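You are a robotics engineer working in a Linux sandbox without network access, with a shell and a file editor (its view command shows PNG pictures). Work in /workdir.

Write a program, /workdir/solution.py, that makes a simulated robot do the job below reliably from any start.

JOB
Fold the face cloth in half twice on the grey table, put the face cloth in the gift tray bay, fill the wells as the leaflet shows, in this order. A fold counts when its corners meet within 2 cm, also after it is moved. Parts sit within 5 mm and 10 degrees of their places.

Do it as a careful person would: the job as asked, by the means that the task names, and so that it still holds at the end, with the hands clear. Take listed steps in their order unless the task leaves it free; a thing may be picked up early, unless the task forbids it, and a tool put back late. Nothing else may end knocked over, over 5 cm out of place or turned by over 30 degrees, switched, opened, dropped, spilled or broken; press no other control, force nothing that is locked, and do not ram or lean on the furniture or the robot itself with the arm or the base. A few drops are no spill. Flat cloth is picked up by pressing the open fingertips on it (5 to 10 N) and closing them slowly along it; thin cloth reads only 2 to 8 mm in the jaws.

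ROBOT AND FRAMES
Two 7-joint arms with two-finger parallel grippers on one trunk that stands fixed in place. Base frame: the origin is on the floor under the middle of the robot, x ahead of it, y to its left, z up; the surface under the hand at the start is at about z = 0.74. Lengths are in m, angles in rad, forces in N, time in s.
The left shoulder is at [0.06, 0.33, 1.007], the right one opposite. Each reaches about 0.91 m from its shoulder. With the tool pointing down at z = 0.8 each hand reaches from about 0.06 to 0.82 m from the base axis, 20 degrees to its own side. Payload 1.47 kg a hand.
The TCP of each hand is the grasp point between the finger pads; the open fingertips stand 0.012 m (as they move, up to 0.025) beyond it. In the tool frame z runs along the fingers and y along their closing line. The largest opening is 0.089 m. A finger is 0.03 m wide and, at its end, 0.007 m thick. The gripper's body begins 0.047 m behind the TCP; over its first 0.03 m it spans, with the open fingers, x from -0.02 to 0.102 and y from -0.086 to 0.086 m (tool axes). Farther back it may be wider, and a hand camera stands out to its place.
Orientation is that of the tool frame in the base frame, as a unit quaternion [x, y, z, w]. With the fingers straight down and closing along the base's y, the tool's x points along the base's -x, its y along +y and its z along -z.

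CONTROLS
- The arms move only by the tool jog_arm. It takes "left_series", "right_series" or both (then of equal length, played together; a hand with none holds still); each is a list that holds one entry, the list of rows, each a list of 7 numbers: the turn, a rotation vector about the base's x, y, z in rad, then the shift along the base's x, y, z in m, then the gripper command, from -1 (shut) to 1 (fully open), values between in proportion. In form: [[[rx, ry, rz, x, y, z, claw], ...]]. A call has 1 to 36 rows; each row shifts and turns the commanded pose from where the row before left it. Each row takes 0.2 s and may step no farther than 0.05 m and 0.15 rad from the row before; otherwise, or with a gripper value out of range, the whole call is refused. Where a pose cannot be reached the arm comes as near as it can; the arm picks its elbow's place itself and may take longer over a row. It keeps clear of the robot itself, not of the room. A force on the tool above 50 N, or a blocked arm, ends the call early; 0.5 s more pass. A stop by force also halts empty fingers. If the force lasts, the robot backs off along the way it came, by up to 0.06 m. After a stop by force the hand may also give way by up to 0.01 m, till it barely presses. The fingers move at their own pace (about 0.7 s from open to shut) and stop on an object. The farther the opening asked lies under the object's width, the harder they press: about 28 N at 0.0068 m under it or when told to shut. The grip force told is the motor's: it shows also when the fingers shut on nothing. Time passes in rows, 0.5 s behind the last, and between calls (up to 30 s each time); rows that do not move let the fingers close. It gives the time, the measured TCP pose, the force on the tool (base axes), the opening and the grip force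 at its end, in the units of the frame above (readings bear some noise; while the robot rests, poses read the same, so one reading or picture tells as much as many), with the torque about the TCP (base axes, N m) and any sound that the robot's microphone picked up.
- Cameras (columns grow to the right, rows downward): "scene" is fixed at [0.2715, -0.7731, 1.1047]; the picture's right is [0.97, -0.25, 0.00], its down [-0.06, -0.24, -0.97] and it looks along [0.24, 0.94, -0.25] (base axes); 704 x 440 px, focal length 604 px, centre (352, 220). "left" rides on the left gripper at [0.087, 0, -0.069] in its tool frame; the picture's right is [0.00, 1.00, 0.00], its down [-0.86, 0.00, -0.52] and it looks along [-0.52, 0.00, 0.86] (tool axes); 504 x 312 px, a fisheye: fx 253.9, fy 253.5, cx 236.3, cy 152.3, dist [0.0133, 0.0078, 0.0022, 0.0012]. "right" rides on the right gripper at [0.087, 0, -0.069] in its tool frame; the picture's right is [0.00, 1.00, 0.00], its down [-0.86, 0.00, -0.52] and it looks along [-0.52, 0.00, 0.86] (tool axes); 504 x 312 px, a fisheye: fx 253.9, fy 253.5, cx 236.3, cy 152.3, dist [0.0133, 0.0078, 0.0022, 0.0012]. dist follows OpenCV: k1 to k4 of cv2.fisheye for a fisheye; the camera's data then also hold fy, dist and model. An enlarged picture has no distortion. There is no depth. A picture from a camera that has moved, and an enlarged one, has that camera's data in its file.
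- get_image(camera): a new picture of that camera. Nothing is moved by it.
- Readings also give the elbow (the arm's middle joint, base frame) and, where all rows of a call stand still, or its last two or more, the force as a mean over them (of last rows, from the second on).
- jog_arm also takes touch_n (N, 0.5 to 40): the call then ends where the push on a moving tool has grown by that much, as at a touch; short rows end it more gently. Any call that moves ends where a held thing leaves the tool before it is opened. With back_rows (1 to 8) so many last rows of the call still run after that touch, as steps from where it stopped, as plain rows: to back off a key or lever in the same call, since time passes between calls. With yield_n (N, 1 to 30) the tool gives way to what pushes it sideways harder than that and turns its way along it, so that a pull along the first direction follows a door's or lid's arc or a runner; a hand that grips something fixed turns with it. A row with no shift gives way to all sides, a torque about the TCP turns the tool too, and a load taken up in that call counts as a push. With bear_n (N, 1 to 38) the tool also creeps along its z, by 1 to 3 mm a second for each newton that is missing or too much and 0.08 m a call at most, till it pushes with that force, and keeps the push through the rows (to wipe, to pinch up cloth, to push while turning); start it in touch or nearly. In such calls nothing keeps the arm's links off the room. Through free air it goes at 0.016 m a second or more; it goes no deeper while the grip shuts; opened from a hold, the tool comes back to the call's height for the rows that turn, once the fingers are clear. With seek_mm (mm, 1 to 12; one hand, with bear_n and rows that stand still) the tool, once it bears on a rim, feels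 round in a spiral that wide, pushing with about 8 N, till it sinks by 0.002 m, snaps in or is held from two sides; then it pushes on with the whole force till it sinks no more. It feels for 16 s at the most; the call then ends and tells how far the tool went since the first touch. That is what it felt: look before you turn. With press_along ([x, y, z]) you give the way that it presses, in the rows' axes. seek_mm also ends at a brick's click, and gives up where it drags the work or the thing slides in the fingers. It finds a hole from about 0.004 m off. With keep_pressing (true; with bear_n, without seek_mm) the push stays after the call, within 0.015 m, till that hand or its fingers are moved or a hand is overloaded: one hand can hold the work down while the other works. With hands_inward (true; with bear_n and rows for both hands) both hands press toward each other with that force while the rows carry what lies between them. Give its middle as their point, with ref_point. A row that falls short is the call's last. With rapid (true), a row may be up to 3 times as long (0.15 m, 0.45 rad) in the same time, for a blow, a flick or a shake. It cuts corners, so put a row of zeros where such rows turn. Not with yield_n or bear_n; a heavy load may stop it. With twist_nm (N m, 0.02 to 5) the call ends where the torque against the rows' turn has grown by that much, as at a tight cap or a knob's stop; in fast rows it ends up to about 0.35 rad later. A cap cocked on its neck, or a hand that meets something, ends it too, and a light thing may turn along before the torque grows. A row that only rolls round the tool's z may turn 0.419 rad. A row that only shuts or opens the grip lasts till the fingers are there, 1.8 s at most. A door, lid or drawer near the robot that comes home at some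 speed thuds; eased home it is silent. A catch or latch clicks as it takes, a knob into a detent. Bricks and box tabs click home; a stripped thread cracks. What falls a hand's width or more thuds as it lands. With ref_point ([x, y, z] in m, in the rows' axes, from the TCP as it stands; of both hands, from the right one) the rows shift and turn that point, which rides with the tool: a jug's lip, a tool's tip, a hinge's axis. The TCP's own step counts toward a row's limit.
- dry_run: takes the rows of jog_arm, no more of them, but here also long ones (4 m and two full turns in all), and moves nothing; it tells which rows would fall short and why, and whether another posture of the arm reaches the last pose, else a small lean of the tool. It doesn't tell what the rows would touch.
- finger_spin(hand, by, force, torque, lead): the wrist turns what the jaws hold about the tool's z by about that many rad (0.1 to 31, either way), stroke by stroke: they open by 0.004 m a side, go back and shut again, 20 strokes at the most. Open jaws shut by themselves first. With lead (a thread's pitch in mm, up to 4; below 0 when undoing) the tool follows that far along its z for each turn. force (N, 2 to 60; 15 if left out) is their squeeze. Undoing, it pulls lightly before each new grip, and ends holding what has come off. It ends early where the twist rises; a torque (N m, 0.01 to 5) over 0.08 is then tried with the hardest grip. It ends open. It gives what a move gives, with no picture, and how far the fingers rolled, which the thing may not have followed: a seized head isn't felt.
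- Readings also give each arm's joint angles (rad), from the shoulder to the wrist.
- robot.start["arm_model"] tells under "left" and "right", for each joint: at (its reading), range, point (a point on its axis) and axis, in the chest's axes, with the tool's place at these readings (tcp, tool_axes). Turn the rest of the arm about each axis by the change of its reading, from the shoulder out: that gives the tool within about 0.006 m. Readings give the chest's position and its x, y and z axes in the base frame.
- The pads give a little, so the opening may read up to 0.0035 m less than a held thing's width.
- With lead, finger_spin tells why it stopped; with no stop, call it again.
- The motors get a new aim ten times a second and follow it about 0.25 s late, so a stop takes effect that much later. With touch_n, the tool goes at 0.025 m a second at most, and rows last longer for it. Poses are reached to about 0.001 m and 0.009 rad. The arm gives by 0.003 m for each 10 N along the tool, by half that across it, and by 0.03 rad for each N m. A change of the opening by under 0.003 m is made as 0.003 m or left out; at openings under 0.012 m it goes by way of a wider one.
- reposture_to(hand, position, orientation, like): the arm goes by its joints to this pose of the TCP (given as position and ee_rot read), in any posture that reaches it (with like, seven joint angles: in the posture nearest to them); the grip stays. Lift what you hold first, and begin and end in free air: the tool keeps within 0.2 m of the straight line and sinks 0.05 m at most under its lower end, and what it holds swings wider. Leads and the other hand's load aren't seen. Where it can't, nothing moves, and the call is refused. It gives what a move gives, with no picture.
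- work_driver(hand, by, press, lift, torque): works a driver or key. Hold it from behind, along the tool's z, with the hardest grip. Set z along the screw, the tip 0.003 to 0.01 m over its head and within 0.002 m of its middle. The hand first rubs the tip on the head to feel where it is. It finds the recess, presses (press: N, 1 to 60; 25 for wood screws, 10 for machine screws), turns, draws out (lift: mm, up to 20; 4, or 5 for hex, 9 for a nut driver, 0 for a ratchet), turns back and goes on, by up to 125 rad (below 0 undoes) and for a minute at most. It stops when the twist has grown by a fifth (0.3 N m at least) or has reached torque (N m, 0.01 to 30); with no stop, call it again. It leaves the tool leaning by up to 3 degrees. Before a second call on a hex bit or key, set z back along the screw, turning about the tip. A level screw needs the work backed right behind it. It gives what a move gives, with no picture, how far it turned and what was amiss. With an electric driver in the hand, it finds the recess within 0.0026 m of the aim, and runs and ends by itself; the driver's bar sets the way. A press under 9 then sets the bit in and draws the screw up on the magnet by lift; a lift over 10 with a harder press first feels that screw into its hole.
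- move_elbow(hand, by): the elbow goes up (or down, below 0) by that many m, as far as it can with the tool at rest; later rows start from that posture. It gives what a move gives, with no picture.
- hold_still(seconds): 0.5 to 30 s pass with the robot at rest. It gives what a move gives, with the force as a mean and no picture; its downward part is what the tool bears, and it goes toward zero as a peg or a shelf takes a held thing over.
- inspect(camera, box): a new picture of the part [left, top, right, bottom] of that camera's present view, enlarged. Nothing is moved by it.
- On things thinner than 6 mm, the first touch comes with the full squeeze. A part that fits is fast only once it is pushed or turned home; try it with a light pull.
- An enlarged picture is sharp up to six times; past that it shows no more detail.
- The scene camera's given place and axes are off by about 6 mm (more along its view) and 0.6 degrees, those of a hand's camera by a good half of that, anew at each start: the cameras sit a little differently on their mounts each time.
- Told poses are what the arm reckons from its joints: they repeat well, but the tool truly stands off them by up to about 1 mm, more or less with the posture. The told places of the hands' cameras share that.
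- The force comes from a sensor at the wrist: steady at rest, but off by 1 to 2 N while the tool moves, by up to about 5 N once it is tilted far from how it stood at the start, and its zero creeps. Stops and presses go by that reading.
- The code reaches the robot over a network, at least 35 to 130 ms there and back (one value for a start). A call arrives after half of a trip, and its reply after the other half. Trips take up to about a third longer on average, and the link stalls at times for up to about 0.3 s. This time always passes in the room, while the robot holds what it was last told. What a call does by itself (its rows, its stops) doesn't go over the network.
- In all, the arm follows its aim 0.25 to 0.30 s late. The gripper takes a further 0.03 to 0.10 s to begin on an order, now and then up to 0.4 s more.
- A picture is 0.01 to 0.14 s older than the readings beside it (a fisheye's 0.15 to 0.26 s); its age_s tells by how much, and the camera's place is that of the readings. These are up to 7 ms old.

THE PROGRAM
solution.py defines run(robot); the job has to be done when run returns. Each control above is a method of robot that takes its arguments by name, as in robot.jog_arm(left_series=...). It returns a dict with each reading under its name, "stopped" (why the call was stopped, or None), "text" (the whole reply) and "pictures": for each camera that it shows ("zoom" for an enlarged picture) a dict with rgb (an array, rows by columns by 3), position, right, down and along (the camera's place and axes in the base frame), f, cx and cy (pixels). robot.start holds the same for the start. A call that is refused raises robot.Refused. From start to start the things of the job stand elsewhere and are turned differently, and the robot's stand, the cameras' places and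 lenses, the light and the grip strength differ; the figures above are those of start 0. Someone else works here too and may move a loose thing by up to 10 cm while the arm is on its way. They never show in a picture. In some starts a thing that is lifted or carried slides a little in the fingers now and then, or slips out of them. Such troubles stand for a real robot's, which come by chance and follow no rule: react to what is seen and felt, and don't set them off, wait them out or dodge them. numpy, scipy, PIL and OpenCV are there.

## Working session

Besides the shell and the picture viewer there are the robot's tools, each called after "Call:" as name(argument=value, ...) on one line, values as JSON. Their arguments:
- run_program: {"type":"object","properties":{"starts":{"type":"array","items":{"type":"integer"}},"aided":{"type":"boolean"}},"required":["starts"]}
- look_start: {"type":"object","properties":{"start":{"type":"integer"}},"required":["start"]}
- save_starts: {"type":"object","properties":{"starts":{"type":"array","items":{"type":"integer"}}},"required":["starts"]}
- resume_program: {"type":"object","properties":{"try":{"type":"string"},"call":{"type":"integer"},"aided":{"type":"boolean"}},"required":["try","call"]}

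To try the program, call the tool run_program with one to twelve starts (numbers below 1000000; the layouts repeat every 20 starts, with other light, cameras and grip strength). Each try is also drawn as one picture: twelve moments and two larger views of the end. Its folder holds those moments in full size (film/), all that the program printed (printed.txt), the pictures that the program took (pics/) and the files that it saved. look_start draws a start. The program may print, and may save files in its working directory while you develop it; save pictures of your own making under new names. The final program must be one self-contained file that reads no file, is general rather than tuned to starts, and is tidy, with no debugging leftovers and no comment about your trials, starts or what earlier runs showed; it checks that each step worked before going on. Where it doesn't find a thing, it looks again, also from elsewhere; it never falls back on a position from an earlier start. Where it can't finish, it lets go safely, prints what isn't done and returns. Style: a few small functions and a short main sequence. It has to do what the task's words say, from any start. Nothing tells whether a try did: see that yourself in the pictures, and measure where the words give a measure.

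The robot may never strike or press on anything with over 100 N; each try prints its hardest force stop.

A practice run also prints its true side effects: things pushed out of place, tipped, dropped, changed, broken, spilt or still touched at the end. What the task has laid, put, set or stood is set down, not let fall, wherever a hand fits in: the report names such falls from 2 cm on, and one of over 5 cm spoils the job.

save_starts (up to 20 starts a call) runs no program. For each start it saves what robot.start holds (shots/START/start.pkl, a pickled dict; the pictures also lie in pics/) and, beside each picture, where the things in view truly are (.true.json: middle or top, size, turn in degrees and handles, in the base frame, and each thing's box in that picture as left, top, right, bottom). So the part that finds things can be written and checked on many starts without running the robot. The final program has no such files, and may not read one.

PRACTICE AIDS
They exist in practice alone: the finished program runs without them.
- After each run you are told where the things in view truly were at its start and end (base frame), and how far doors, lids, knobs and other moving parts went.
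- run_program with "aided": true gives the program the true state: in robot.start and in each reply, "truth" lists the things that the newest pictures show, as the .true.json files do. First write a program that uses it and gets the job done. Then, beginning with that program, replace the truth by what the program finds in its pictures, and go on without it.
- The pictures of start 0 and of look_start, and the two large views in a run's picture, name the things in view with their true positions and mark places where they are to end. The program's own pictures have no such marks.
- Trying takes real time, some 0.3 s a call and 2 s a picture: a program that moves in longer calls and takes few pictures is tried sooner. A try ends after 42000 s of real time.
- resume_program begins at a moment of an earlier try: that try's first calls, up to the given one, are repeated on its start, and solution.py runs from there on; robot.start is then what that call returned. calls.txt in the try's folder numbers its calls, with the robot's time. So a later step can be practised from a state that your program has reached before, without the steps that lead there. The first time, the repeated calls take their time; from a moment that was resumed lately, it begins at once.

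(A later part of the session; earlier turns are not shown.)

```bash
cd /workdir && cat src/a_head.py src/b_arms.py
```

```text
"""Folds the face cloth twice, lays it in the gift tray's bay and fills the wells.

Lengths are in m and angles in degrees, in the base frame. Everything is found with the hand cameras.
"""
from collections import namedtuple

import cv2
import numpy as np
from scipy.ndimage import gaussian_filter1d
from scipy.optimize import least_squares
from scipy.spatial.transform import Rotation

MM = 0.001
TABLE = 0.74
UP = np.array([0.0, 0.0, 1.0])
OPEN = 0.0888
SHOULDER = {"left": np.array([0.06, 0.33, 1.007]), "right": np.array([0.06, -0.33, 1.007])}

# width and height of a part, radius of the circle that its top shows, and how far down the fingers take it
Shape = namedtuple("Shape", "width height top grip")
SOAP = Shape(0.038, 0.025, 0.0178, 0.0105)
VIAL = Shape(0.025, 0.068, 0.0085, 0.036)
BALM = Shape(0.018, 0.064, 0.009, 0.026)
SOAP_HUES = {"red": -5, "orange": 16, "yellow": 50, "green": 130, "blue": 221, "purple": 257}

# The tray's frame lies amid the six large wells, with y toward the bay. The wells are in the leaflet's order.
Well = namedtuple("Well", "kind shape at")
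WELLS = [
    Well("red", SOAP, (-0.060, 0.0275)), Well("orange", SOAP, (0.0, 0.0275)), Well("yellow", SOAP, (0.060, 0.0275)),
    Well("green", SOAP, (-0.060, -0.0275)), Well("blue", SOAP, (0.0, -0.0275)), Well("purple", SOAP, (0.060, -0.0275)),
    Well("vial", VIAL, (0.074, -0.0767)), Well("vial", VIAL, (0.034, -0.0767)),
    Well("balm", BALM, (-0.004, -0.0767)), Well("balm", BALM, (-0.040, -0.0767)), Well("balm", BALM, (-0.076, -0.0767)),
]
SHAPES = {well.kind: well.shape for well in WELLS}
TRAY_MIDDLE, TRAY_HALF = (0.0, 0.0715), (0.1, 0.175)
BAY_MIDDLE, BAY_HALF = (0.0, 0.149), (0.096, 0.093)
FLOOR, FOAM, WALL = TABLE + 0.004, TABLE + 0.016, TABLE + 0.024


class Trouble(Exception):
    """A step cannot be done."""


# ---------------------------------------------------------------- geometry

def unit(v):
    return v / np.linalg.norm(v)


def dist(a, b):
    return np.linalg.norm(np.subtract(a, b), axis=-1)


def heading(v):
    return np.degrees(np.arctan2(v[1], v[0]))


def toward(angle):
    return np.stack([np.cos(np.radians(angle)), np.sin(np.radians(angle))], -1)


def wrap(angle):
    return (angle + 180) % 360 - 180


def at_height(xy, z):
    xy = np.asarray(xy, float)
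    return np.concatenate([xy, np.full(xy.shape[:-1] + (1,), z)], -1)


def on_tray(tray, local):
    """Base-frame place of points given in the frame of a tray (x, y, angle)."""
    local = np.asarray(local, float)
    return tray[:2] + local[..., :1] * toward(tray[2]) + local[..., 1:] * toward(tray[2] + 90)


def off_tray(tray, xy):
    """How far points lie outside the tray; below 0 inside it."""
    d = xy - on_tray(tray, TRAY_MIDDLE)
    return np.maximum(abs(d @ toward(tray[2])) - TRAY_HALF[0], abs(d @ toward(tray[2] + 90)) - TRAY_HALF[1])


def tool(facing, lean=0.0):
    """Fingers down, the camera on the side that `facing` points to, the fingers leaning that way by `lean`."""
    return Rotation.from_euler("ZY", [facing, -lean], degrees=True).as_matrix() @ np.diag([1.0, -1.0, -1.0])


def tip_length(opening):
    """How far the fingertips stand beyond the TCP: they swing on links as the jaws move."""
    return np.sqrt(0.055 ** 2 - (opening / 2 - 0.0089) ** 2) - 0.030


def tips_at(xy, z, turn, opening=0.01):
    """The TCP that puts the middle of the fingertips over xy and their lowest edge at height z."""
    return at_height(xy, z + 0.015 * abs(turn[2, 0])) - turn[:, 2] * tip_length(opening)


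def in_reach(hand, tcp, turn):
    wrist = tcp - 0.247 * turn[:, 2] - SHOULDER[hand]
    along = wrist @ turn[:, 2]
    return np.hypot(along, np.linalg.norm(wrist - along * turn[:, 2]) - 0.076) < 0.617


def least_lean(hand, xy, z, facing):
    """The least lean with which the fingertips reach a place, or 90."""
    for lean in range(75):
        turn = tool(facing, lean)
        if in_reach(hand, tips_at(xy, z, turn), turn):
            return lean
    return 90


def outward(hand, xy):
    return heading(xy - SHOULDER[hand][:2])


# ---------------------------------------------------------------- arms and cameras

# A point of a hand's way; what is None stays as it is.
Via = namedtuple("Via", "tcp turn opening", defaults=(None, None, None))
REST = {"left": Via((0.36, 0.46, 1.05), tool(10, 10)), "right": Via((0.33, -0.40, 1.05), tool(-10, 10))}
LENS_TURN = {"left": 1, "right": -1}


class Arms:
    def __init__(self, robot):
        self.robot, self.now = robot, robot.start
        self.asked = {hand: min(self.width(hand), OPEN) for hand in SHOULDER}
        self.mount = {hand: np.zeros(6) for hand in SHOULDER}
        self.lens = {}
        for hand in SHOULDER:
            picture, (tcp, turn) = robot.start["pictures"][hand], self.pose(hand)
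            self.lens[hand] = dict(picture, position=(np.array(picture["position"]) - tcp) @ turn,
                                   axes=turn.T @ camera_axes(picture))

    def pose(self, hand):
        return np.array(self.now[hand + "_position"]), Rotation.from_quat(self.now[hand + "_ee_rot"]).as_matrix()

    def width(self, hand):
        return self.now[hand + "_width"]

    def move(self, ways, step=0.045, swing=0.14, **options):
        """Takes each hand along its list of Vias, together. Tells whether the call was stopped."""
        state = {hand: Via(*self.pose(hand), self.asked[hand]) for hand in ways}
        rows = {hand: [] for hand in ways}
        for vias in zip(*ways.values()):
            legs = {}
            for hand, via in zip(ways, vias):
                old = state[hand]
                new = state[hand] = Via(*(o if n is None else n for o, n in zip(old, via)))
                legs[hand] = np.r_[Rotation.from_matrix(new.turn @ old.turn.T).as_rotvec(), np.subtract(new.tcp, old.tcp)]
            count = 1 + int(max(max(dist(leg[:3], 0) / swing, dist(leg[3:], 0) / step) for leg in legs.values()))
            for hand, leg in legs.items():
                rows[hand] += [[*leg / count, state[hand].opening / OPEN * 2 - 1]] * count
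        for first in range(0, len(rows[hand]), 36):
            series = {hand + "_series": [np.array(rows[hand][first:first + 36]).tolist()] for hand in ways}
            self.now = self.robot.jog_arm(**series, **options)
            if self.now["stopped"]:
                break
        self.asked.update({hand: state[hand].opening for hand in ways})
        return bool(self.now["stopped"])

    def travel(self, **ways):
        """A brisk move of empty hands through free air. The wrist turns the way that keeps it off its stop."""
        legs = {hand: [self.halfway(hand, via), via, Via()] for hand, via in ways.items()}
        if self.move(legs, step=0.08, swing=0.3, rapid=True):
            raise Trouble("a hand was stopped on its way: " + self.now["stopped"])

    def halfway(self, hand, via):
        tcp, turn = self.pose(hand)
        goal = Via(*(o if n is None else n for o, n in zip((tcp, turn, None), via)))
        side = LENS_TURN[hand] * 60
        facings = [wrap(heading(-t[:2, 1]) - 90 + side) - side for t in (turn, goal.turn)]
        lean = np.mean([np.degrees(np.arcsin(t[2, 0])) for t in (turn, goal.turn)])
        return Via((tcp + goal.tcp) / 2, tool(np.mean(facings), lean), via.opening)

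    def view(self, hand, point, facing, distance, lean=22, slant=0):
        """The Via from which the camera sees a point, `slant` degrees off straight down toward `facing`."""
        turn = tool(facing, lean)
        camera = point - distance * tool(facing, slant)[:, 2]
        return Via(camera - turn @ self.lens[hand]["position"], turn)

    def picture(self, hand, point, radius):
        """An undistorted picture of what lies within about `radius` of a point."""
        (tcp, turn), lens = self.pose(hand), self.lens[hand]
        ray = ((point - tcp) @ turn - lens["position"]) @ lens["axes"]
        middle = np.array([lens["cx"], lens["cy"]]) + lens["f"] * np.arccos(unit(ray)[2]) * unit(ray[:2])
        half = lens["f"] * np.arctan(radius / dist(ray, 0))
        box = np.clip(np.r_[middle - half, middle + half], 0, lens["rgb"].shape[1::-1] * 2)
        picture = self.robot.inspect(camera=hand, box=[int(v) for v in box])["pictures"]["zoom"]
        picture = dict(picture, hand=hand, axes=camera_axes(picture), rgb=without_cast(picture["rgb"]),
                       body=turn @ lens["axes"])
        return remounted(picture, self.mount[hand])

    def look(self, hand, point, facing, distance, radius, lean=22, slant=0):
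        self.travel(**{hand: self.view(hand, point, facing, distance, lean, slant)})
        return self.picture(hand, point, radius)
```

```bash
cd /workdir && cat src/c_see.py src/d_scene.py
```

```text
# ---------------------------------------------------------------- pictures

def camera_axes(picture):
    return np.array([picture["right"], picture["down"], picture["along"]], float).T


def without_cast(rgb):
    rgb = cv2.GaussianBlur(rgb.astype(np.float32), (0, 0), 1.0)
    most, least = rgb.max(2), rgb.min(2)
    grey = rgb[(most - least < 0.25 * most) & (most > 50) & (most < 245)]
    return rgb / np.median(grey / grey.mean(1, keepdims=True), axis=0) if len(grey) > 500 else rgb


def remounted(picture, error):
    """The picture with its camera shifted and turned on the mount by `error`."""
    body = picture["body"]
    return dict(picture, position=picture["position"] + body @ error[:3],
                axes=Rotation.from_rotvec(body @ error[3:]).as_matrix() @ picture["axes"])


def pixels(picture, points):
    seen = (points - picture["position"]) @ picture["axes"]
    return picture["f"] * seen[..., :2] / np.maximum(seen[..., 2:], 1e-4) + [picture["cx"], picture["cy"]]


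def places(picture, uv, z):
    rays = at_height((uv - [picture["cx"], picture["cy"]]) / picture["f"], 1.0) @ picture["axes"].T
    return (picture["position"] + rays * (z - picture["position"][2]) / rays[..., 2:])[..., :2]


def colours(picture, xy, z):
    """The colours seen at a sheet of points at height z; nan outside the picture."""
    uv = pixels(picture, at_height(xy, z)).astype(np.float32)
    return cv2.remap(picture["rgb"], uv[..., 0], uv[..., 1], cv2.INTER_LINEAR, borderValue=(np.nan,) * 3)


def grid(middle, half):
    low, high = np.subtract(middle, half), np.add(middle, half)
    return np.stack(np.meshgrid(*(np.arange(a, b, MM) for a, b in zip(low, high)), indexing="ij"), -1)


def roundness(pictures, xy, z, radius):
    """For each point of a grid, how well (up to 1) the pictures show a level circle round it at height z."""
    total, count = 0, 0
    for picture in pictures:
        dx, dy = np.gradient(colours(picture, xy, z), axis=(0, 1))
        edge = ((dx + 1j * dy) ** 2).sum(2)
        count, edge = count + np.isfinite(edge), np.nan_to_num(edge)
        total = total + edge / (abs(edge) + 60)
    edge = total / np.maximum(count, min(2, len(pictures)))
    span = np.arange(-int(radius / MM) - 4, int(radius / MM) + 5)
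    offset = span[:, None] + 1j * span
    ring = np.exp(-0.5 * ((abs(offset) - radius / MM) / 1.1) ** 2)
    ring = ring / ring.sum() * np.exp(2j * np.angle(offset))
    return cv2.filter2D(edge.real, -1, ring.real) + cv2.filter2D(edge.imag, -1, ring.imag)


def peaks(score, xy, least):
    top = (score >= cv2.dilate(score, np.ones((25, 25)))) & (score > least)
    return xy[top][np.argsort(-score[top])]


def circle(picture, middle, z, radius):
    """The exact middle of a level circle near `middle`, from where the colour round it ends; or None."""
    rays = toward(np.arange(0, 360, 6.0))
    radii = np.arange(radius + 4 * MM, radius - 4 * MM, -0.2 * MM)
    terms = np.c_[rays, np.ones(len(rays))]
    for _ in range(3):
        seen = np.log(colours(picture, middle + rays[:, None] * radii[:, None], z) + 10)
        if np.isnan(seen).any():
            return None
        change = dist(seen, seen[:, :5].mean(1, keepdims=True))
        edge = radii[(change > np.minimum(0.5 * change.max(1, keepdims=True), 0.3)).argmax(1)]
        kept = np.ones(len(rays), bool)
        for _ in range(4):
            fit = np.linalg.lstsq(terms[kept], edge[kept], rcond=None)[0]
            miss = abs(terms @ fit - edge)
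            kept = miss < max(0.5 * MM, 2 * np.median(miss))
        middle = middle + fit[:2]
    return middle if np.median(miss) < 0.2 * MM + 0.03 * radius and abs(fit[2] - radius) < 2 * MM else None


# ---------------------------------------------------------------- tray, table and parts

Part = namedtuple("Part", "kind at")


def well_circle(well, filled):
    """Height and radius of the circle that a well shows: its rim, or the top of its part."""
    return (FLOOR + well.shape.height, well.shape.top) if filled else (FOAM, well.shape.width / 2 + 0.7 * MM)


def find_tray(picture, near, within, filled=()):
    """The tray's (x, y, angle) from the pattern of its wells, or None."""
    xy = grid(near, within + 0.12)
    circles = [well_circle(well, well in filled) for well in WELLS]
    scores = {c: cv2.dilate(roundness([picture], xy, *c), np.ones((3, 3))) for c in set(circles)}
    local = np.array([well.at for well in WELLS])
    angles = np.arange(0, 360, 1.5)
    best, tray = 0.35, None
    for anchor in (1, 4):
        offsets = local - local[anchor]
        turned = offsets[:, :1, None] * toward(angles) + offsets[:, 1:, None] * toward(angles + 90)
        for start in peaks(scores[circles[anchor]], xy, 0.3)[:15]:
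            cells = np.clip(np.rint((start + turned - xy[0, 0]) / MM).astype(int), 0, np.array(xy.shape[:2]) - 1)
            fit = np.mean([scores[c][cell[:, 0], cell[:, 1]] for c, cell in zip(circles, cells)], 0)
            if fit.max() > best:
                best, tray = fit.max(), np.r_[on_tray(np.r_[start, angles[fit.argmax()]], -local[anchor]), angles[fit.argmax()]]
    return tray


def search_tray(arms, filled=()):
    for spot in ((0.62, -0.1), (0.55, 0.1), (0.55, -0.35), (0.7, -0.2), (0.4, -0.1)):
        picture = arms.look("right", at_height(spot, FOAM), 0, 0.42, 0.28, lean=30, slant=10)
        tray = find_tray(picture, spot, 0.22, filled)
        if tray is not None:
            return tray
    raise Trouble("the gift tray was not found")


def calibrate(arms, pictures, tray):
    """Finds how each camera really sits on its mount, from the wells' rims seen from several sides."""
    sightings = []
    for picture in pictures:
        seen = find_tray(picture, tray[:2], 0.02)
        for well in WELLS if seen is not None else []:
            middle = circle(picture, on_tray(seen, well.at), *well_circle(well, False))
            if middle is not None:
                sightings.append((picture, well.at, pixels(picture, at_height(middle, FOAM))))

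    def misfit(x):
        error = {"left": x[:6], "right": x[6:12]}
        misses = [pixels(remounted(p, error[p["hand"]]), at_height(on_tray(x[12:15], at), FOAM + x[15])) - uv
                  for p, at, uv in sightings]
        return np.r_[np.ravel(misses) / 0.5, x[:12] / np.tile([0.003] * 3 + [0.005] * 3, 2), x[15] / (0.5 * MM)]

    x = least_squares(misfit, np.r_[np.zeros(12), tray, 0], loss="soft_l1", x_scale="jac").x
    arms.mount = {"left": x[:6], "right": x[6:12]}
    return x[12:15], [remounted(picture, arms.mount[picture["hand"]]) for picture in pictures]


def front_edge(pictures, tray):
    """The x of the table's front edge: the one straight border before the tray that all pictures agree on."""
    far = on_tray(tray, TRAY_MIDDLE)[0] - TRAY_HALF[0] - 0.05
    xy = grid((far - 0.15, tray[1] + 0.1), (0.15, 0.2))
    steps = [abs(np.gradient(np.log(colours(p, xy, TABLE).mean(2) + 10), axis=0)) for p in pictures]
    strength = np.ma.median(np.ma.median(np.ma.masked_invalid(steps), axis=2), axis=0).filled(0)
    return xy[gaussian_filter1d(strength, 1.5).argmax(), 0, 0]


def body_colours(pictures, xy, heights, radius):
    """Hue, saturation and brightness of what the pictures show inside an upright cylinder."""
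    ring = (xy + radius * toward(np.arange(0, 360, 20.0)))[None]
    seen = np.concatenate([colours(p, ring, z)[0] for p in pictures for z in heights])
    seen = seen[np.isfinite(seen[:, 0])]
    return cv2.cvtColor(np.r_[seen, [[0, 0, 0]]][None].astype(np.float32), cv2.COLOR_RGB2HSV)[0].T


def kind_at(pictures, xy, tall):
    """Which part a round top at xy belongs to, or None."""
    if not tall:
        hue, saturation, _ = body_colours(pictures, xy, [TABLE + 0.018], 0.016)
        shares = {kind: np.mean((abs(wrap(hue - h)) < 12) & (saturation > 0.3)) for kind, h in SOAP_HUES.items()}
        return max(shares, key=shares.get) if max(shares.values()) > 0.4 else None
    hue, saturation, value = body_colours(pictures, xy, TABLE + np.array([0.045, 0.052]), 0.0095)
    if np.mean((value < 70) | (saturation > 0.45) & (abs(wrap(hue - 15)) < 15) & (value < 170)) > 0.45:
        return "vial"
    _, saturation, value = body_colours(pictures, xy, [TABLE + BALM.height], 0.005)
    return "balm" if np.mean((saturation < 0.2) & (value > 120)) > 0.8 else None


def find_parts(pictures, xy, least=0.42):
    """The upright parts within a grid, the clearest first."""
    tall = np.maximum(*(roundness(pictures, xy, TABLE + shape.height, shape.top) for shape in (VIAL, BALM)))
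    parts = []
    for is_tall, score in enumerate((roundness(pictures, xy, TABLE + SOAP.height, SOAP.top), tall)):
        for at in peaks(score, xy, least):
            kind = kind_at(pictures, at, is_tall)
            if kind and all(dist(at, p.at) > (SHAPES[kind].width + SHAPES[p.kind].width) / 2 - 3 * MM for p in parts):
                parts.append(Part(kind, at))
    return parts


class Scene:
    """What is known of the table: the tray, the front edge, the loose parts and the wells filled so far."""

    def __init__(self, arms):
        self.arms, self.filled = arms, []
        arms.travel(left=REST["left"]._replace(opening=OPEN), right=Via(arms.pose("right")[0] + 0.03 * UP, None, OPEN))
        self.tray = search_tray(arms)
        pictures = self.overview()
        wells = at_height(self.tray[:2], FOAM)
        pictures += [arms.look("right", wells, 0, 0.22, 0.13), arms.look("right", wells, 90, 0.3, 0.13, 15, -10)]
        arms.travel(right=REST["right"])
        between = at_height(self.tray[:2] + [-0.08, 0.1], FOAM)
        pictures += [arms.look("left", between, facing, 0.42, 0.28, 35, 15) for facing in (-90, -10)]
        arms.travel(left=REST["left"])
        self.tray, pictures = calibrate(arms, pictures, self.tray)
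        self.edge = front_edge(pictures, self.tray)
        self.note_parts(pictures)

    def overview(self):
        """Three pictures of the table before the tray, from different sides."""
        views = (((-0.17, 0.20), 0, 22, 5), ((-0.17, 0.08), 170, 8, -20), ((-0.16, 0.02), 80, 22, 5))
        return [self.arms.look("right", at_height(self.tray[:2] + shift, TABLE), facing, 0.4, 0.28, lean, slant)
                for shift, facing, lean, slant in views]

    def note_parts(self, pictures):
        wanted = [well.kind for well in WELLS if well not in self.filled]
        self.parts = []
        for part in find_parts(pictures, grid((self.edge + 0.17, self.tray[1] + 0.17), (0.2, 0.34))):
            if part.kind in wanted and part.at[0] > self.edge - 0.005 and off_tray(self.tray, part.at) > 0:
                wanted.remove(part.kind)
                self.parts.append(part)
```

```bash
cd /workdir && cat src/e_parts.py src/z_main.py
```

```text
# ---------------------------------------------------------------- moving the parts

def finger_room(scene, part, turn, opening):
    """The least gap between the fingers, set round a part, and the other parts or the tray's wall."""
    shape = SHAPES[part.kind]
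    tips = at_height(part.at, TABLE + shape.height - shape.grip + 0.015 * turn[2, 0])
    points = np.array([tips + turn @ [x, side * (opening / 2 + out * (0.007 + 0.45 * up)), -up]
                       for x in (-0.015, 0, 0.015) for side in (-1, 1) for out in (0, 1) for up in np.arange(0, 0.07, 0.01)])
    gaps = [np.maximum(off_tray(scene.tray, points[:, :2]), points[:, 2] - WALL)]
    gaps += [np.maximum(dist(points[:, :2], p.at) - SHAPES[p.kind].width / 2, points[:, 2] - TABLE - SHAPES[p.kind].height)
             for p in scene.parts if p is not part]
    return np.min(gaps)


def best_facing(scene, part, lean, opening):
    def merit(facing):
        turn = tool(facing, lean)
        reached = in_reach("right", tips_at(part.at, TABLE + SHAPES[part.kind].height, turn), turn)
        return reached + min(finger_room(scene, part, turn, opening), 0.012) - 3e-5 * abs(facing)
    return max(range(-70, 121, 10), key=merit)


def sight_part(scene, part, facing, lean):
    """Where a part stands exactly, seen from straight above; None if it is not there."""
    shape = SHAPES[part.kind]
    top = TABLE + shape.height
    picture = scene.arms.look("right", at_height(part.at, top), facing, 0.2, 0.06, lean)
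    for seen in find_parts([picture], grid(part.at, 0.045), 0.3):
        if seen.kind == part.kind and dist(seen.at, part.at) < 0.012:
            exact = circle(picture, seen.at, top - 0.012 * (shape is VIAL), shape.width / 2 - 0.7 * MM * (shape is SOAP))
            return seen.at if exact is None else exact
    return None


def holds(arms, shape):
    return 0.6 * shape.width < arms.width("right") < shape.width + 0.004


def pick(scene, part, lean):
    """Takes a part with the right hand. Gives the place of its foot in the tool frame, or None."""
    arms, shape = scene.arms, SHAPES[part.kind]
    opening = shape.width + 0.014
    facing = best_facing(scene, part, lean, opening)
    turn = tool(facing, lean)
    arms.asked["right"] = opening
    at = sight_part(scene, part, facing, lean)
    if at is None:
        return None
    grasp = tips_at(at, TABLE + shape.height - shape.grip, turn, shape.width) + at_height(toward(facing), 0) * 0.006 * turn[2, 0]
    above = Via(at_height(grasp[:2], TABLE + 0.115), turn)
    arms.move({"right": [above, Via(grasp + (shape.grip + 0.006) * UP), Via()]})
    if not arms.move({"right": [Via(grasp, turn)]}, touch_n=4):
        arms.move({"right": [Via(grasp, turn, 0.0), Via()]})
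        if holds(arms, shape):
            tcp, turn = arms.pose("right")
            return (at_height(at, TABLE) - tcp) @ turn * [1, 0, 1]
    arms.move({"right": [Via(opening=opening), above]})
    return None


def foot_at(foot, xy, z, turn):
    return Via(at_height(xy, z) - turn @ foot, turn)


def foot_place(arms, foot):
    tcp, turn = arms.pose("right")
    return tcp + turn @ foot


def carry(scene, shape, foot, goal):
    """Lifts the held part over what stands in its way and brings the hand to a Via. Tells whether it is still held."""
    arms = scene.arms
    start, end = foot_place(arms, foot), goal.tcp + goal.turn @ foot
    line = np.linspace(start[:2], end[:2], 30)
    tall = [p.at for p in scene.parts if SHAPES[p.kind] is not SOAP]
    tall += [on_tray(scene.tray, well.at) for well in scene.filled if well.shape is not SOAP]
    z = TABLE + (0.082 if any(dist(line, at).min() < 0.075 for at in tall) else 0.045)
    way = [foot_at(foot, start[:2], z, arms.pose("right")[1]), foot_at(foot, end[:2], max(z, end[2]), goal.turn), goal, Via()]
    return not arms.move({"right": way}, step=0.035) and holds(arms, shape)


def let_go(arms, shape):
    tcp, _ = arms.pose("right")
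    arms.move({"right": [Via(opening=shape.width + 0.007), Via(), Via(at_height(tcp[:2], TABLE + 0.12))]})


def set_down(scene, kind, foot, xy):
    """Stands the held part on the table."""
    arms, shape = scene.arms, SHAPES[kind]
    turn = arms.pose("right")[1]
    if carry(scene, shape, foot, foot_at(foot, xy, TABLE + 0.012, turn)):
        arms.move({"right": [foot_at(foot, xy, TABLE - 0.004, turn)]}, touch_n=3)
        scene.parts.append(Part(kind, xy))
    let_go(arms, shape)


def free_spot(scene, below_y):
    """The place on the table before the tray that is farthest from all else."""
    xy = grid((scene.edge + 0.1, scene.tray[1] + 0.08), (0.07, 0.15))[::4, ::4].reshape(-1, 2)
    room = [dist(xy, p.at) - SHAPES[p.kind].width / 2 for p in scene.parts]
    room += [off_tray(scene.tray, xy) + 0.01, (below_y - xy[:, 1]) + 0.04]
    return xy[np.min(room, 0).argmax()]


def sight_well(scene, well, picture):
    """Where a well lies exactly, after bringing the tray's place up to date; None if it is not in the picture."""
    tray = find_tray(picture, scene.tray[:2], 0.02, scene.filled)
    if tray is None:
        return None
    scene.tray = tray
    return circle(picture, on_tray(tray, well.at), *well_circle(well, False))


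def insert(arms, foot, xy, turn):
    """Lowers the held part into a well, feeling for it if it meets the rim. Tells whether it is in."""
    over = foot_at(foot, xy, FOAM + 0.004, turn)
    arms.move({"right": [Via(at_height(over.tcp[:2], arms.pose("right")[0][2])), over, Via()]}, step=0.03)
    for _ in range(2):
        miss = at_height(xy, FOAM + 0.004) - foot_place(arms, foot)
        if dist(miss[:2], 0) > 0.3 * MM:
            arms.move({"right": [Via(arms.pose("right")[0] + miss)]})
    arms.move({"right": [Via(arms.pose("right")[0] - (FOAM + 0.006 - FLOOR) * UP)]}, touch_n=3)
    if foot_place(arms, foot)[2] > FLOOR + 0.004:
        arms.move({"right": [Via()] * 3}, bear_n=8, seek_mm=5, press_along=[0, 0, -1])
    return foot_place(arms, foot)[2] < FLOOR + 0.004


def fill(scene, well):
    """One attempt to bring a part into its well. Tells whether it is in."""
    arms, xy = scene.arms, on_tray(scene.tray, well.at)
    part = next((p for p in scene.parts if p.kind == well.kind), None)
    if part is None:
        return False
    facing = wrap(scene.tray[2] + 90) % 180 - 90
    lean = max(least_lean("right", xy, FLOOR + well.shape.height, facing),
               least_lean("right", part.at, TABLE + well.shape.height, outward("right", part.at)))
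    foot = pick(scene, part, lean)
    if foot is None:
        return False
    scene.parts = [p for p in scene.parts if p is not part]
    view = arms.view("right", at_height(xy, FOAM), facing, 0.155 + well.shape.height * 1.2, lean)
    if not carry(scene, well.shape, foot, view):
        let_go(arms, well.shape)
        return False
    xy = sight_well(scene, well, arms.picture("right", at_height(xy, FOAM), 0.14))
    if xy is not None and insert(arms, foot, xy, view.turn):
        let_go(arms, well.shape)
        return True
    set_down(scene, well.kind, foot, free_spot(scene, np.inf))
    return False


def fill_wells(scene):
    for well in WELLS:
        for _ in range(4):
            if fill(scene, well):
                scene.filled.append(well)
                break
            scene.arms.asked["right"] = OPEN
            scene.tray = search_tray(scene.arms, scene.filled)
            scene.note_parts(scene.overview())
        else:
            print("not done: the well of a", well.kind)


def run(robot):
    arms = Arms(robot)
    scene = Scene(arms)
    fill_wells(scene)
```

Call:
run_program(starts=[0,1,6,7,9,12], aided=true)

```text
start 0: the program ran to its end; ended at 555 s after 352 calls; force stops 0; side effects: none; picture: runs/014_start0/film.png
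truly, at the start (base frame, m): face cloth middle [0.56, 0.334, 0.76], its own corners [[0.576, 0.407, 0.743], [0.504, 0.344, 0.743], [0.536, 0.193, 0.743], [0.662, 0.394, 0.744]], 36% lying open; grey table top [0.709, 0.311, 0.74], turned -90.0 degrees; gift tray bay top [0.626, 0.091, 0.744], turned -90.0 degrees; yellow guest soap middle [0.447, 0.114, 0.752], turned 146.0 degrees; orange guest soap middle [0.39, 0.038, 0.752], turned 7.0 degrees; red guest soap middle [0.371, 0.165, 0.752], turned -144.0 degrees; purple guest soap middle [0.429, -0.128, 0.752], turned -21.0 degrees; blue guest soap middle [0.405, -0.046, 0.752], turned -168.0 degrees; green guest soap middle [0.49, -0.047, 0.752], turned 87.0 degrees; bath oil vial middle [0.432, 0.182, 0.774], turned 108.0 degrees; bath oil vial middle [0.367, -0.132, 0.774], turned -144.0 degrees; lip balm stick middle [0.492, 0.181, 0.772], turned 75.0 degrees; lip balm stick middle [0.473, 0.042, 0.772], turned -123.0 degrees; lip balm stick middle [0.347, -0.022, 0.772], turned 83.0 degrees; gift tray middle [0.626, 0.013, 0.752], turned -90.0 degrees; yellow soap strip middle [0.599, -0.236, 0.747], turned -1.0 degrees
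truly, at the end (base frame, m): face cloth middle [0.56, 0.334, 0.76], its own corners [[0.576, 0.407, 0.743], [0.504, 0.344, 0.743], [0.533, 0.202, 0.743], [0.662, 0.394, 0.744]], 36% lying open; grey table top [0.709, 0.311, 0.74], turned -90.0 degrees; gift tray bay top [0.632, 0.098, 0.744], turned -92.0 degrees; yellow guest soap middle [0.688, -0.027, 0.756], turned 172.0 degrees; orange guest soap middle [0.628, -0.024, 0.756], turned 7.0 degrees; red guest soap middle [0.364, 0.138, 0.752], turned -135.0 degrees; purple guest soap middle [0.686, -0.082, 0.756], turned -25.0 degrees; blue guest soap middle [0.626, -0.079, 0.756], turned -170.0 degrees; green guest soap middle [0.388, 0.048, 0.752], turned 81.0 degrees; bath oil vial middle [0.698, -0.13, 0.778], turned 107.0 degrees; bath oil vial middle [0.658, -0.131, 0.778], turned -145.0 degrees; lip balm stick middle [0.619, -0.129, 0.776], turned 73.0 degrees; lip balm stick middle [0.364, -0.124, 0.772], turned -134.0 degrees; lip balm stick middle [0.584, -0.127, 0.776], turned 79.0 degrees; gift tray middle [0.629, 0.02, 0.752], turned -92.0 degrees; yellow soap strip middle [0.599, -0.236, 0.747], turned -1.0 degrees
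not done: the well of a red
not done: the well of a green
not done: the well of a balm

start 1: the program crashed; ended at 155 s after 109 calls; force stops 0; side effects: none; picture: runs/014_start1/film.png
truly, at the start (base frame, m): face cloth middle [0.66, 0.234, 0.76], its own corners [[0.676, 0.307, 0.743], [0.604, 0.244, 0.743], [0.636, 0.093, 0.743], [0.762, 0.294, 0.744]], 36% lying open; grey table top [0.809, 0.211, 0.74], turned -90.0 degrees; gift tray bay top [0.726, -0.009, 0.744], turned -90.0 degrees; yellow guest soap middle [0.579, 0.034, 0.752], turned 156.0 degrees; orange guest soap middle [0.525, -0.276, 0.752], turned 79.0 degrees; red guest soap middle [0.568, 0.101, 0.752], turned -31.0 degrees; purple guest soap middle [0.497, 0.105, 0.752], turned -23.0 degrees; blue guest soap middle [0.516, -0.14, 0.752], turned 87.0 degrees; green guest soap middle [0.54, -0.044, 0.752], turned -143.0 degrees; bath oil vial middle [0.569, -0.222, 0.774], turned 165.0 degrees; bath oil vial middle [0.47, -0.245, 0.774], turned 148.0 degrees; lip balm stick middle [0.568, -0.128, 0.772], turned 81.0 degrees; lip balm stick middle [0.463, -0.183, 0.772], turned -126.0 degrees; lip balm stick middle [0.463, -0.071, 0.772], turned 82.0 degrees; yellow soap strip middle [0.699, -0.336, 0.747], turned -1.0 degrees; purple soap strip middle [0.699, -0.379, 0.747], turned 0.0 degrees
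truly, at the end (base frame, m): face cloth middle [0.66, 0.234, 0.76], its own corners [[0.676, 0.307, 0.743], [0.604, 0.244, 0.743], [0.636, 0.093, 0.743], [0.762, 0.294, 0.744]], 36% lying open; grey table top [0.809, 0.211, 0.74], turned -90.0 degrees; gift tray bay top [0.726, -0.009, 0.744], turned -90.0 degrees; yellow guest soap middle [0.579, 0.034, 0.752], turned 156.0 degrees; orange guest soap middle [0.525, -0.276, 0.752], turned 79.0 degrees; red guest soap middle [0.465, 0.015, 0.752], turned 9.0 degrees; purple guest soap middle [0.497, 0.105, 0.752], turned -23.0 degrees; blue guest soap middle [0.516, -0.14, 0.752], turned 87.0 degrees; green guest soap middle [0.54, -0.044, 0.752], turned -143.0 degrees; bath oil vial middle [0.569, -0.222, 0.774], turned 165.0 degrees; bath oil vial middle [0.47, -0.245, 0.774], turned 148.0 degrees; lip balm stick middle [0.568, -0.128, 0.772], turned 81.0 degrees; lip balm stick middle [0.463, -0.183, 0.772], turned -126.0 degrees; lip balm stick middle [0.463, -0.071, 0.772], turned 82.0 degrees
Traceback (most recent call last):
  File "solution.py", line 8, in run
    P.fill_wells(scene)
    ~~~~~~~~~~~~^^^^^^^
  File "/workdir/prog.py", line 575, in fill_wells
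    scene.tray = search_tray(scene.arms, scene.filled)
                 ~~~~~~~~~~~^^^^^^^^^^^^^^^^^^^^^^^^^^
  File "/workdir/dev.py", line 31, in g
    r=f(*a,**k); log('%d t=%.1f'%(spy.n,spy.t),n,fmt([x for x in a if fmt(x) not in('.','dict')]) if args else '','->',fmt(r)); return r
  File "/workdir/prog.py", line 317, in search_tray
    raise Trouble("the gift tray was not found")
prog.Trouble: the gift tray was not found

start 6: the program ran to its end; ended at 482 s after 355 calls; force stops 0; side effects: none; picture: runs/014_start6/film.png
truly, at the start (base frame, m): face cloth middle [0.66, 0.334, 0.76], its own corners [[0.676, 0.407, 0.743], [0.604, 0.344, 0.743], [0.636, 0.193, 0.743], [0.762, 0.394, 0.744]], 36% lying open; grey table top [0.809, 0.311, 0.74], turned -90.0 degrees; gift tray bay top [0.726, 0.091, 0.744], turned -90.0 degrees; yellow guest soap middle [0.476, 0.134, 0.752], turned 97.0 degrees; orange guest soap middle [0.54, 0.046, 0.752], turned -81.0 degrees; red guest soap middle [0.571, 0.127, 0.752], turned -24.0 degrees; purple guest soap middle [0.586, -0.137, 0.752], turned -163.0 degrees; blue guest soap middle [0.459, -0.03, 0.752], turned 6.0 degrees; green guest soap middle [0.557, -0.02, 0.752], turned -103.0 degrees; bath oil vial middle [0.53, -0.085, 0.774], turned 2.0 degrees; bath oil vial middle [0.457, -0.141, 0.774], turned 156.0 degrees; lip balm stick middle [0.555, 0.197, 0.772], turned 36.0 degrees; lip balm stick middle [0.511, -0.165, 0.772], turned -50.0 degrees; lip balm stick middle [0.462, 0.083, 0.772], turned -50.0 degrees; gift tray middle [0.726, 0.013, 0.752], turned -90.0 degrees
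truly, at the end (base frame, m): face cloth middle [0.66, 0.334, 0.76], its own corners [[0.676, 0.407, 0.743], [0.604, 0.344, 0.743], [0.636, 0.193, 0.743], [0.762, 0.394, 0.744]], 36% lying open; grey table top [0.809, 0.311, 0.74], turned -90.0 degrees; gift tray bay top [0.725, 0.091, 0.744], turned -90.0 degrees; yellow guest soap middle [0.471, 0.167, 0.752], turned 157.0 degrees; orange guest soap middle [0.724, -0.031, 0.756], turned -62.0 degrees; red guest soap middle [0.568, 0.125, 0.752], turned 75.0 degrees; purple guest soap middle [0.785, -0.087, 0.756], turned -160.0 degrees; blue guest soap middle [0.725, -0.086, 0.756], turned 6.0 degrees; green guest soap middle [0.549, 0.024, 0.752], turned -122.0 degrees; bath oil vial middle [0.758, -0.135, 0.778], turned 2.0 degrees; bath oil vial middle [0.797, -0.137, 0.778], turned 154.0 degrees; lip balm stick middle [0.45, -0.213, 0.749], turned -143.0 degrees; lip balm stick middle [0.684, -0.136, 0.776], turned -49.0 degrees; lip balm stick middle [0.721, -0.135, 0.776], turned -51.0 degrees; gift tray middle [0.725, 0.013, 0.752], turned -90.0 degrees; yellow soap strip middle [0.699, -0.236, 0.747], turned -1.0 degrees
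not done: the well of a red
not done: the well of a yellow
not done: the well of a green
not done: the well of a balm

start 7: the program ran to its end; ended at 531 s after 373 calls; force stops 0; side effects: none; picture: runs/014_start7/film.png
truly, at the start (base frame, m): face cloth middle [0.56, 0.284, 0.76], its own corners [[0.576, 0.357, 0.743], [0.504, 0.294, 0.743], [0.536, 0.143, 0.743], [0.662, 0.344, 0.744]], 36% lying open; grey table top [0.709, 0.261, 0.74], turned -90.0 degrees; gift tray bay top [0.626, 0.041, 0.744], turned -90.0 degrees; yellow guest soap middle [0.475, 0.143, 0.752], turned -92.0 degrees; orange guest soap middle [0.374, -0.003, 0.752], turned -148.0 degrees; red guest soap middle [0.407, 0.144, 0.752], turned 48.0 degrees; purple guest soap middle [0.473, -0.158, 0.752], turned 107.0 degrees; blue guest soap middle [0.41, -0.125, 0.752], turned 88.0 degrees; green guest soap middle [0.479, 0.007, 0.752], turned 90.0 degrees; bath oil vial middle [0.424, 0.071, 0.774], turned -85.0 degrees; bath oil vial middle [0.365, -0.183, 0.774], turned 40.0 degrees; lip balm stick middle [0.459, -0.042, 0.772], turned 154.0 degrees; lip balm stick middle [0.43, 0.016, 0.772], turned -109.0 degrees; lip balm stick middle [0.4, -0.076, 0.772], turned 54.0 degrees; yellow soap strip middle [0.599, -0.286, 0.747], turned -1.0 degrees; purple soap strip middle [0.599, -0.33, 0.747], turned 0.0 degrees
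truly, at the end (base frame, m): face cloth middle [0.56, 0.284, 0.76], its own corners [[0.576, 0.357, 0.743], [0.504, 0.294, 0.743], [0.536, 0.143, 0.743], [0.662, 0.344, 0.744]], 36% lying open; grey table top [0.709, 0.261, 0.74], turned -90.0 degrees; gift tray bay top [0.626, 0.041, 0.744], turned -90.0 degrees; yellow guest soap middle [0.686, -0.082, 0.756], turned -93.0 degrees; orange guest soap middle [0.627, -0.082, 0.756], turned -138.0 degrees; red guest soap middle [0.364, 0.111, 0.752], turned 47.0 degrees; purple guest soap middle [0.687, -0.136, 0.756], turned 108.0 degrees; blue guest soap middle [0.626, -0.138, 0.756], turned 157.0 degrees; green guest soap middle [0.455, 0.099, 0.752], turned 61.0 degrees; bath oil vial middle [0.424, 0.071, 0.774], turned -85.0 degrees; bath oil vial middle [0.701, -0.186, 0.778], turned 40.0 degrees; lip balm stick middle [0.586, -0.186, 0.776], turned 154.0 degrees; lip balm stick middle [0.621, -0.186, 0.776], turned -108.0 degrees; lip balm stick middle [0.364, -0.181, 0.772], turned 54.0 degrees; gift tray middle [0.626, -0.037, 0.752], turned -90.0 degrees; yellow soap strip middle [0.599, -0.286, 0.747], turned -1.0 degrees
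not done: the well of a red
not done: the well of a green
not done: the well of a vial
not done: the well of a balm

start 9: the program ran to its end; ended at 526 s after 375 calls; force stops 0; side effects: none; picture: runs/014_start9/film.png
truly, at the start (base frame, m): face cloth middle [0.56, 0.284, 0.76], its own corners [[0.576, 0.357, 0.743], [0.504, 0.294, 0.743], [0.536, 0.143, 0.743], [0.662, 0.344, 0.744]], 36% lying open; grey table top [0.709, 0.261, 0.74], turned -90.0 degrees; gift tray bay top [0.626, 0.041, 0.744], turned -90.0 degrees; yellow guest soap middle [0.485, 0.047, 0.752], turned 71.0 degrees; orange guest soap middle [0.379, -0.011, 0.752], turned -50.0 degrees; red guest soap middle [0.346, 0.123, 0.752], turned 153.0 degrees; purple guest soap middle [0.48, -0.149, 0.752], turned -2.0 degrees; blue guest soap middle [0.412, -0.16, 0.752], turned 104.0 degrees; green guest soap middle [0.423, -0.085, 0.752], turned -86.0 degrees; bath oil vial middle [0.419, 0.132, 0.774], turned 90.0 degrees; bath oil vial middle [0.351, -0.117, 0.774], turned -85.0 degrees; lip balm stick middle [0.486, 0.152, 0.772], turned -148.0 degrees; lip balm stick middle [0.472, 0.104, 0.772], turned -137.0 degrees; lip balm stick middle [0.478, -0.075, 0.772], turned 31.0 degrees; gift tray middle [0.626, -0.037, 0.752], turned -90.0 degrees; yellow soap strip middle [0.599, -0.286, 0.747], turned -1.0 degrees
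truly, at the end (base frame, m): face cloth middle [0.56, 0.284, 0.76], its own corners [[0.576, 0.357, 0.743], [0.504, 0.294, 0.743], [0.536, 0.143, 0.743], [0.662, 0.344, 0.744]], 36% lying open; grey table top [0.709, 0.261, 0.74], turned -90.0 degrees; gift tray bay top [0.626, 0.041, 0.744], turned -90.0 degrees; yellow guest soap middle [0.685, -0.08, 0.756], turned 101.0 degrees; orange guest soap middle [0.626, -0.081, 0.756], turned -50.0 degrees; red guest soap middle [0.362, 0.115, 0.752], turned 153.0 degrees; purple guest soap middle [0.574, -0.137, 0.762], turned 27.0 degrees; blue guest soap middle [0.626, -0.136, 0.756], turned 104.0 degrees; green guest soap middle [0.385, -0.007, 0.752], turned -86.0 degrees; bath oil vial middle [0.701, -0.186, 0.778], turned 84.0 degrees; bath oil vial middle [0.661, -0.185, 0.778], turned -85.0 degrees; lip balm stick middle [0.587, -0.185, 0.776], turned -151.0 degrees; lip balm stick middle [0.622, -0.184, 0.776], turned -168.0 degrees; lip balm stick middle [0.362, -0.181, 0.772], turned 35.0 degrees; gift tray middle [0.626, -0.037, 0.752], turned -90.0 degrees; yellow soap strip middle [0.599, -0.286, 0.747], turned -1.0 degrees
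not done: the well of a red
not done: the well of a green
not done: the well of a purple
not done: the well of a balm

start 12: the program ran to its end; ended at 375 s after 263 calls; force stops 0; side effects: gt red on the floor; gt green on the floor; gt balm0 on the floor; picture: runs/014_start12/film.png
truly, at the start (base frame, m): face cloth middle [0.56, 0.234, 0.76], its own corners [[0.576, 0.307, 0.743], [0.504, 0.244, 0.743], [0.536, 0.093, 0.743], [0.662, 0.294, 0.744]], 36% lying open; grey table top [0.709, 0.211, 0.74], turned -90.0 degrees; gift tray bay top [0.626, -0.009, 0.744], turned -90.0 degrees; yellow guest soap middle [0.473, 0.093, 0.752], turned 48.0 degrees; orange guest soap middle [0.435, -0.038, 0.752], turned 85.0 degrees; red guest soap middle [0.399, 0.079, 0.752], turned 90.0 degrees; purple guest soap middle [0.446, 0.02, 0.752], turned 174.0 degrees; blue guest soap middle [0.392, -0.149, 0.752], turned -87.0 degrees; green guest soap middle [0.478, -0.152, 0.752], turned 115.0 degrees; bath oil vial middle [0.363, -0.008, 0.774], turned 147.0 degrees; bath oil vial middle [0.445, -0.232, 0.774], turned -108.0 degrees; lip balm stick middle [0.351, 0.077, 0.772], turned -33.0 degrees; lip balm stick middle [0.378, -0.235, 0.772], turned -155.0 degrees; lip balm stick middle [0.362, -0.101, 0.772], turned 166.0 degrees; gift tray middle [0.626, -0.087, 0.752], turned -90.0 degrees; yellow soap strip middle [0.599, -0.336, 0.747], turned -1.0 degrees
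truly, at the end (base frame, m): face cloth middle [0.56, 0.234, 0.76], its own corners [[0.576, 0.307, 0.743], [0.504, 0.244, 0.743], [0.536, 0.094, 0.743], [0.662, 0.294, 0.744]], 36% lying open; grey table top [0.709, 0.211, 0.74], turned -90.0 degrees; gift tray bay top [0.632, -0.008, 0.744], turned -91.0 degrees; yellow guest soap middle [0.688, -0.132, 0.756], turned 45.0 degrees; orange guest soap middle [0.63, -0.131, 0.756], turned 154.0 degrees; red guest soap middle [0.155, -0.245, 0.012], turned -168.0 degrees; purple guest soap middle [0.689, -0.186, 0.756], turned 173.0 degrees; blue guest soap middle [0.629, -0.187, 0.756], turned -79.0 degrees; green guest soap middle [0.386, -0.196, 0.012], turned -82.0 degrees; bath oil vial middle [0.7, -0.237, 0.778], turned 147.0 degrees; bath oil vial middle [0.661, -0.236, 0.778], turned -110.0 degrees; lip balm stick middle [0.275, 0.018, 0.009], turned 0.0 degrees; lip balm stick middle [0.623, -0.236, 0.776], turned -156.0 degrees; lip balm stick middle [0.587, -0.235, 0.776], turned 165.0 degrees; gift tray middle [0.63, -0.086, 0.752], turned -91.0 degrees; yellow soap strip middle [0.599, -0.336, 0.747], turned -1.0 degrees
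not done: the well of a red
not done: the well of a green
not done: the well of a balm
```

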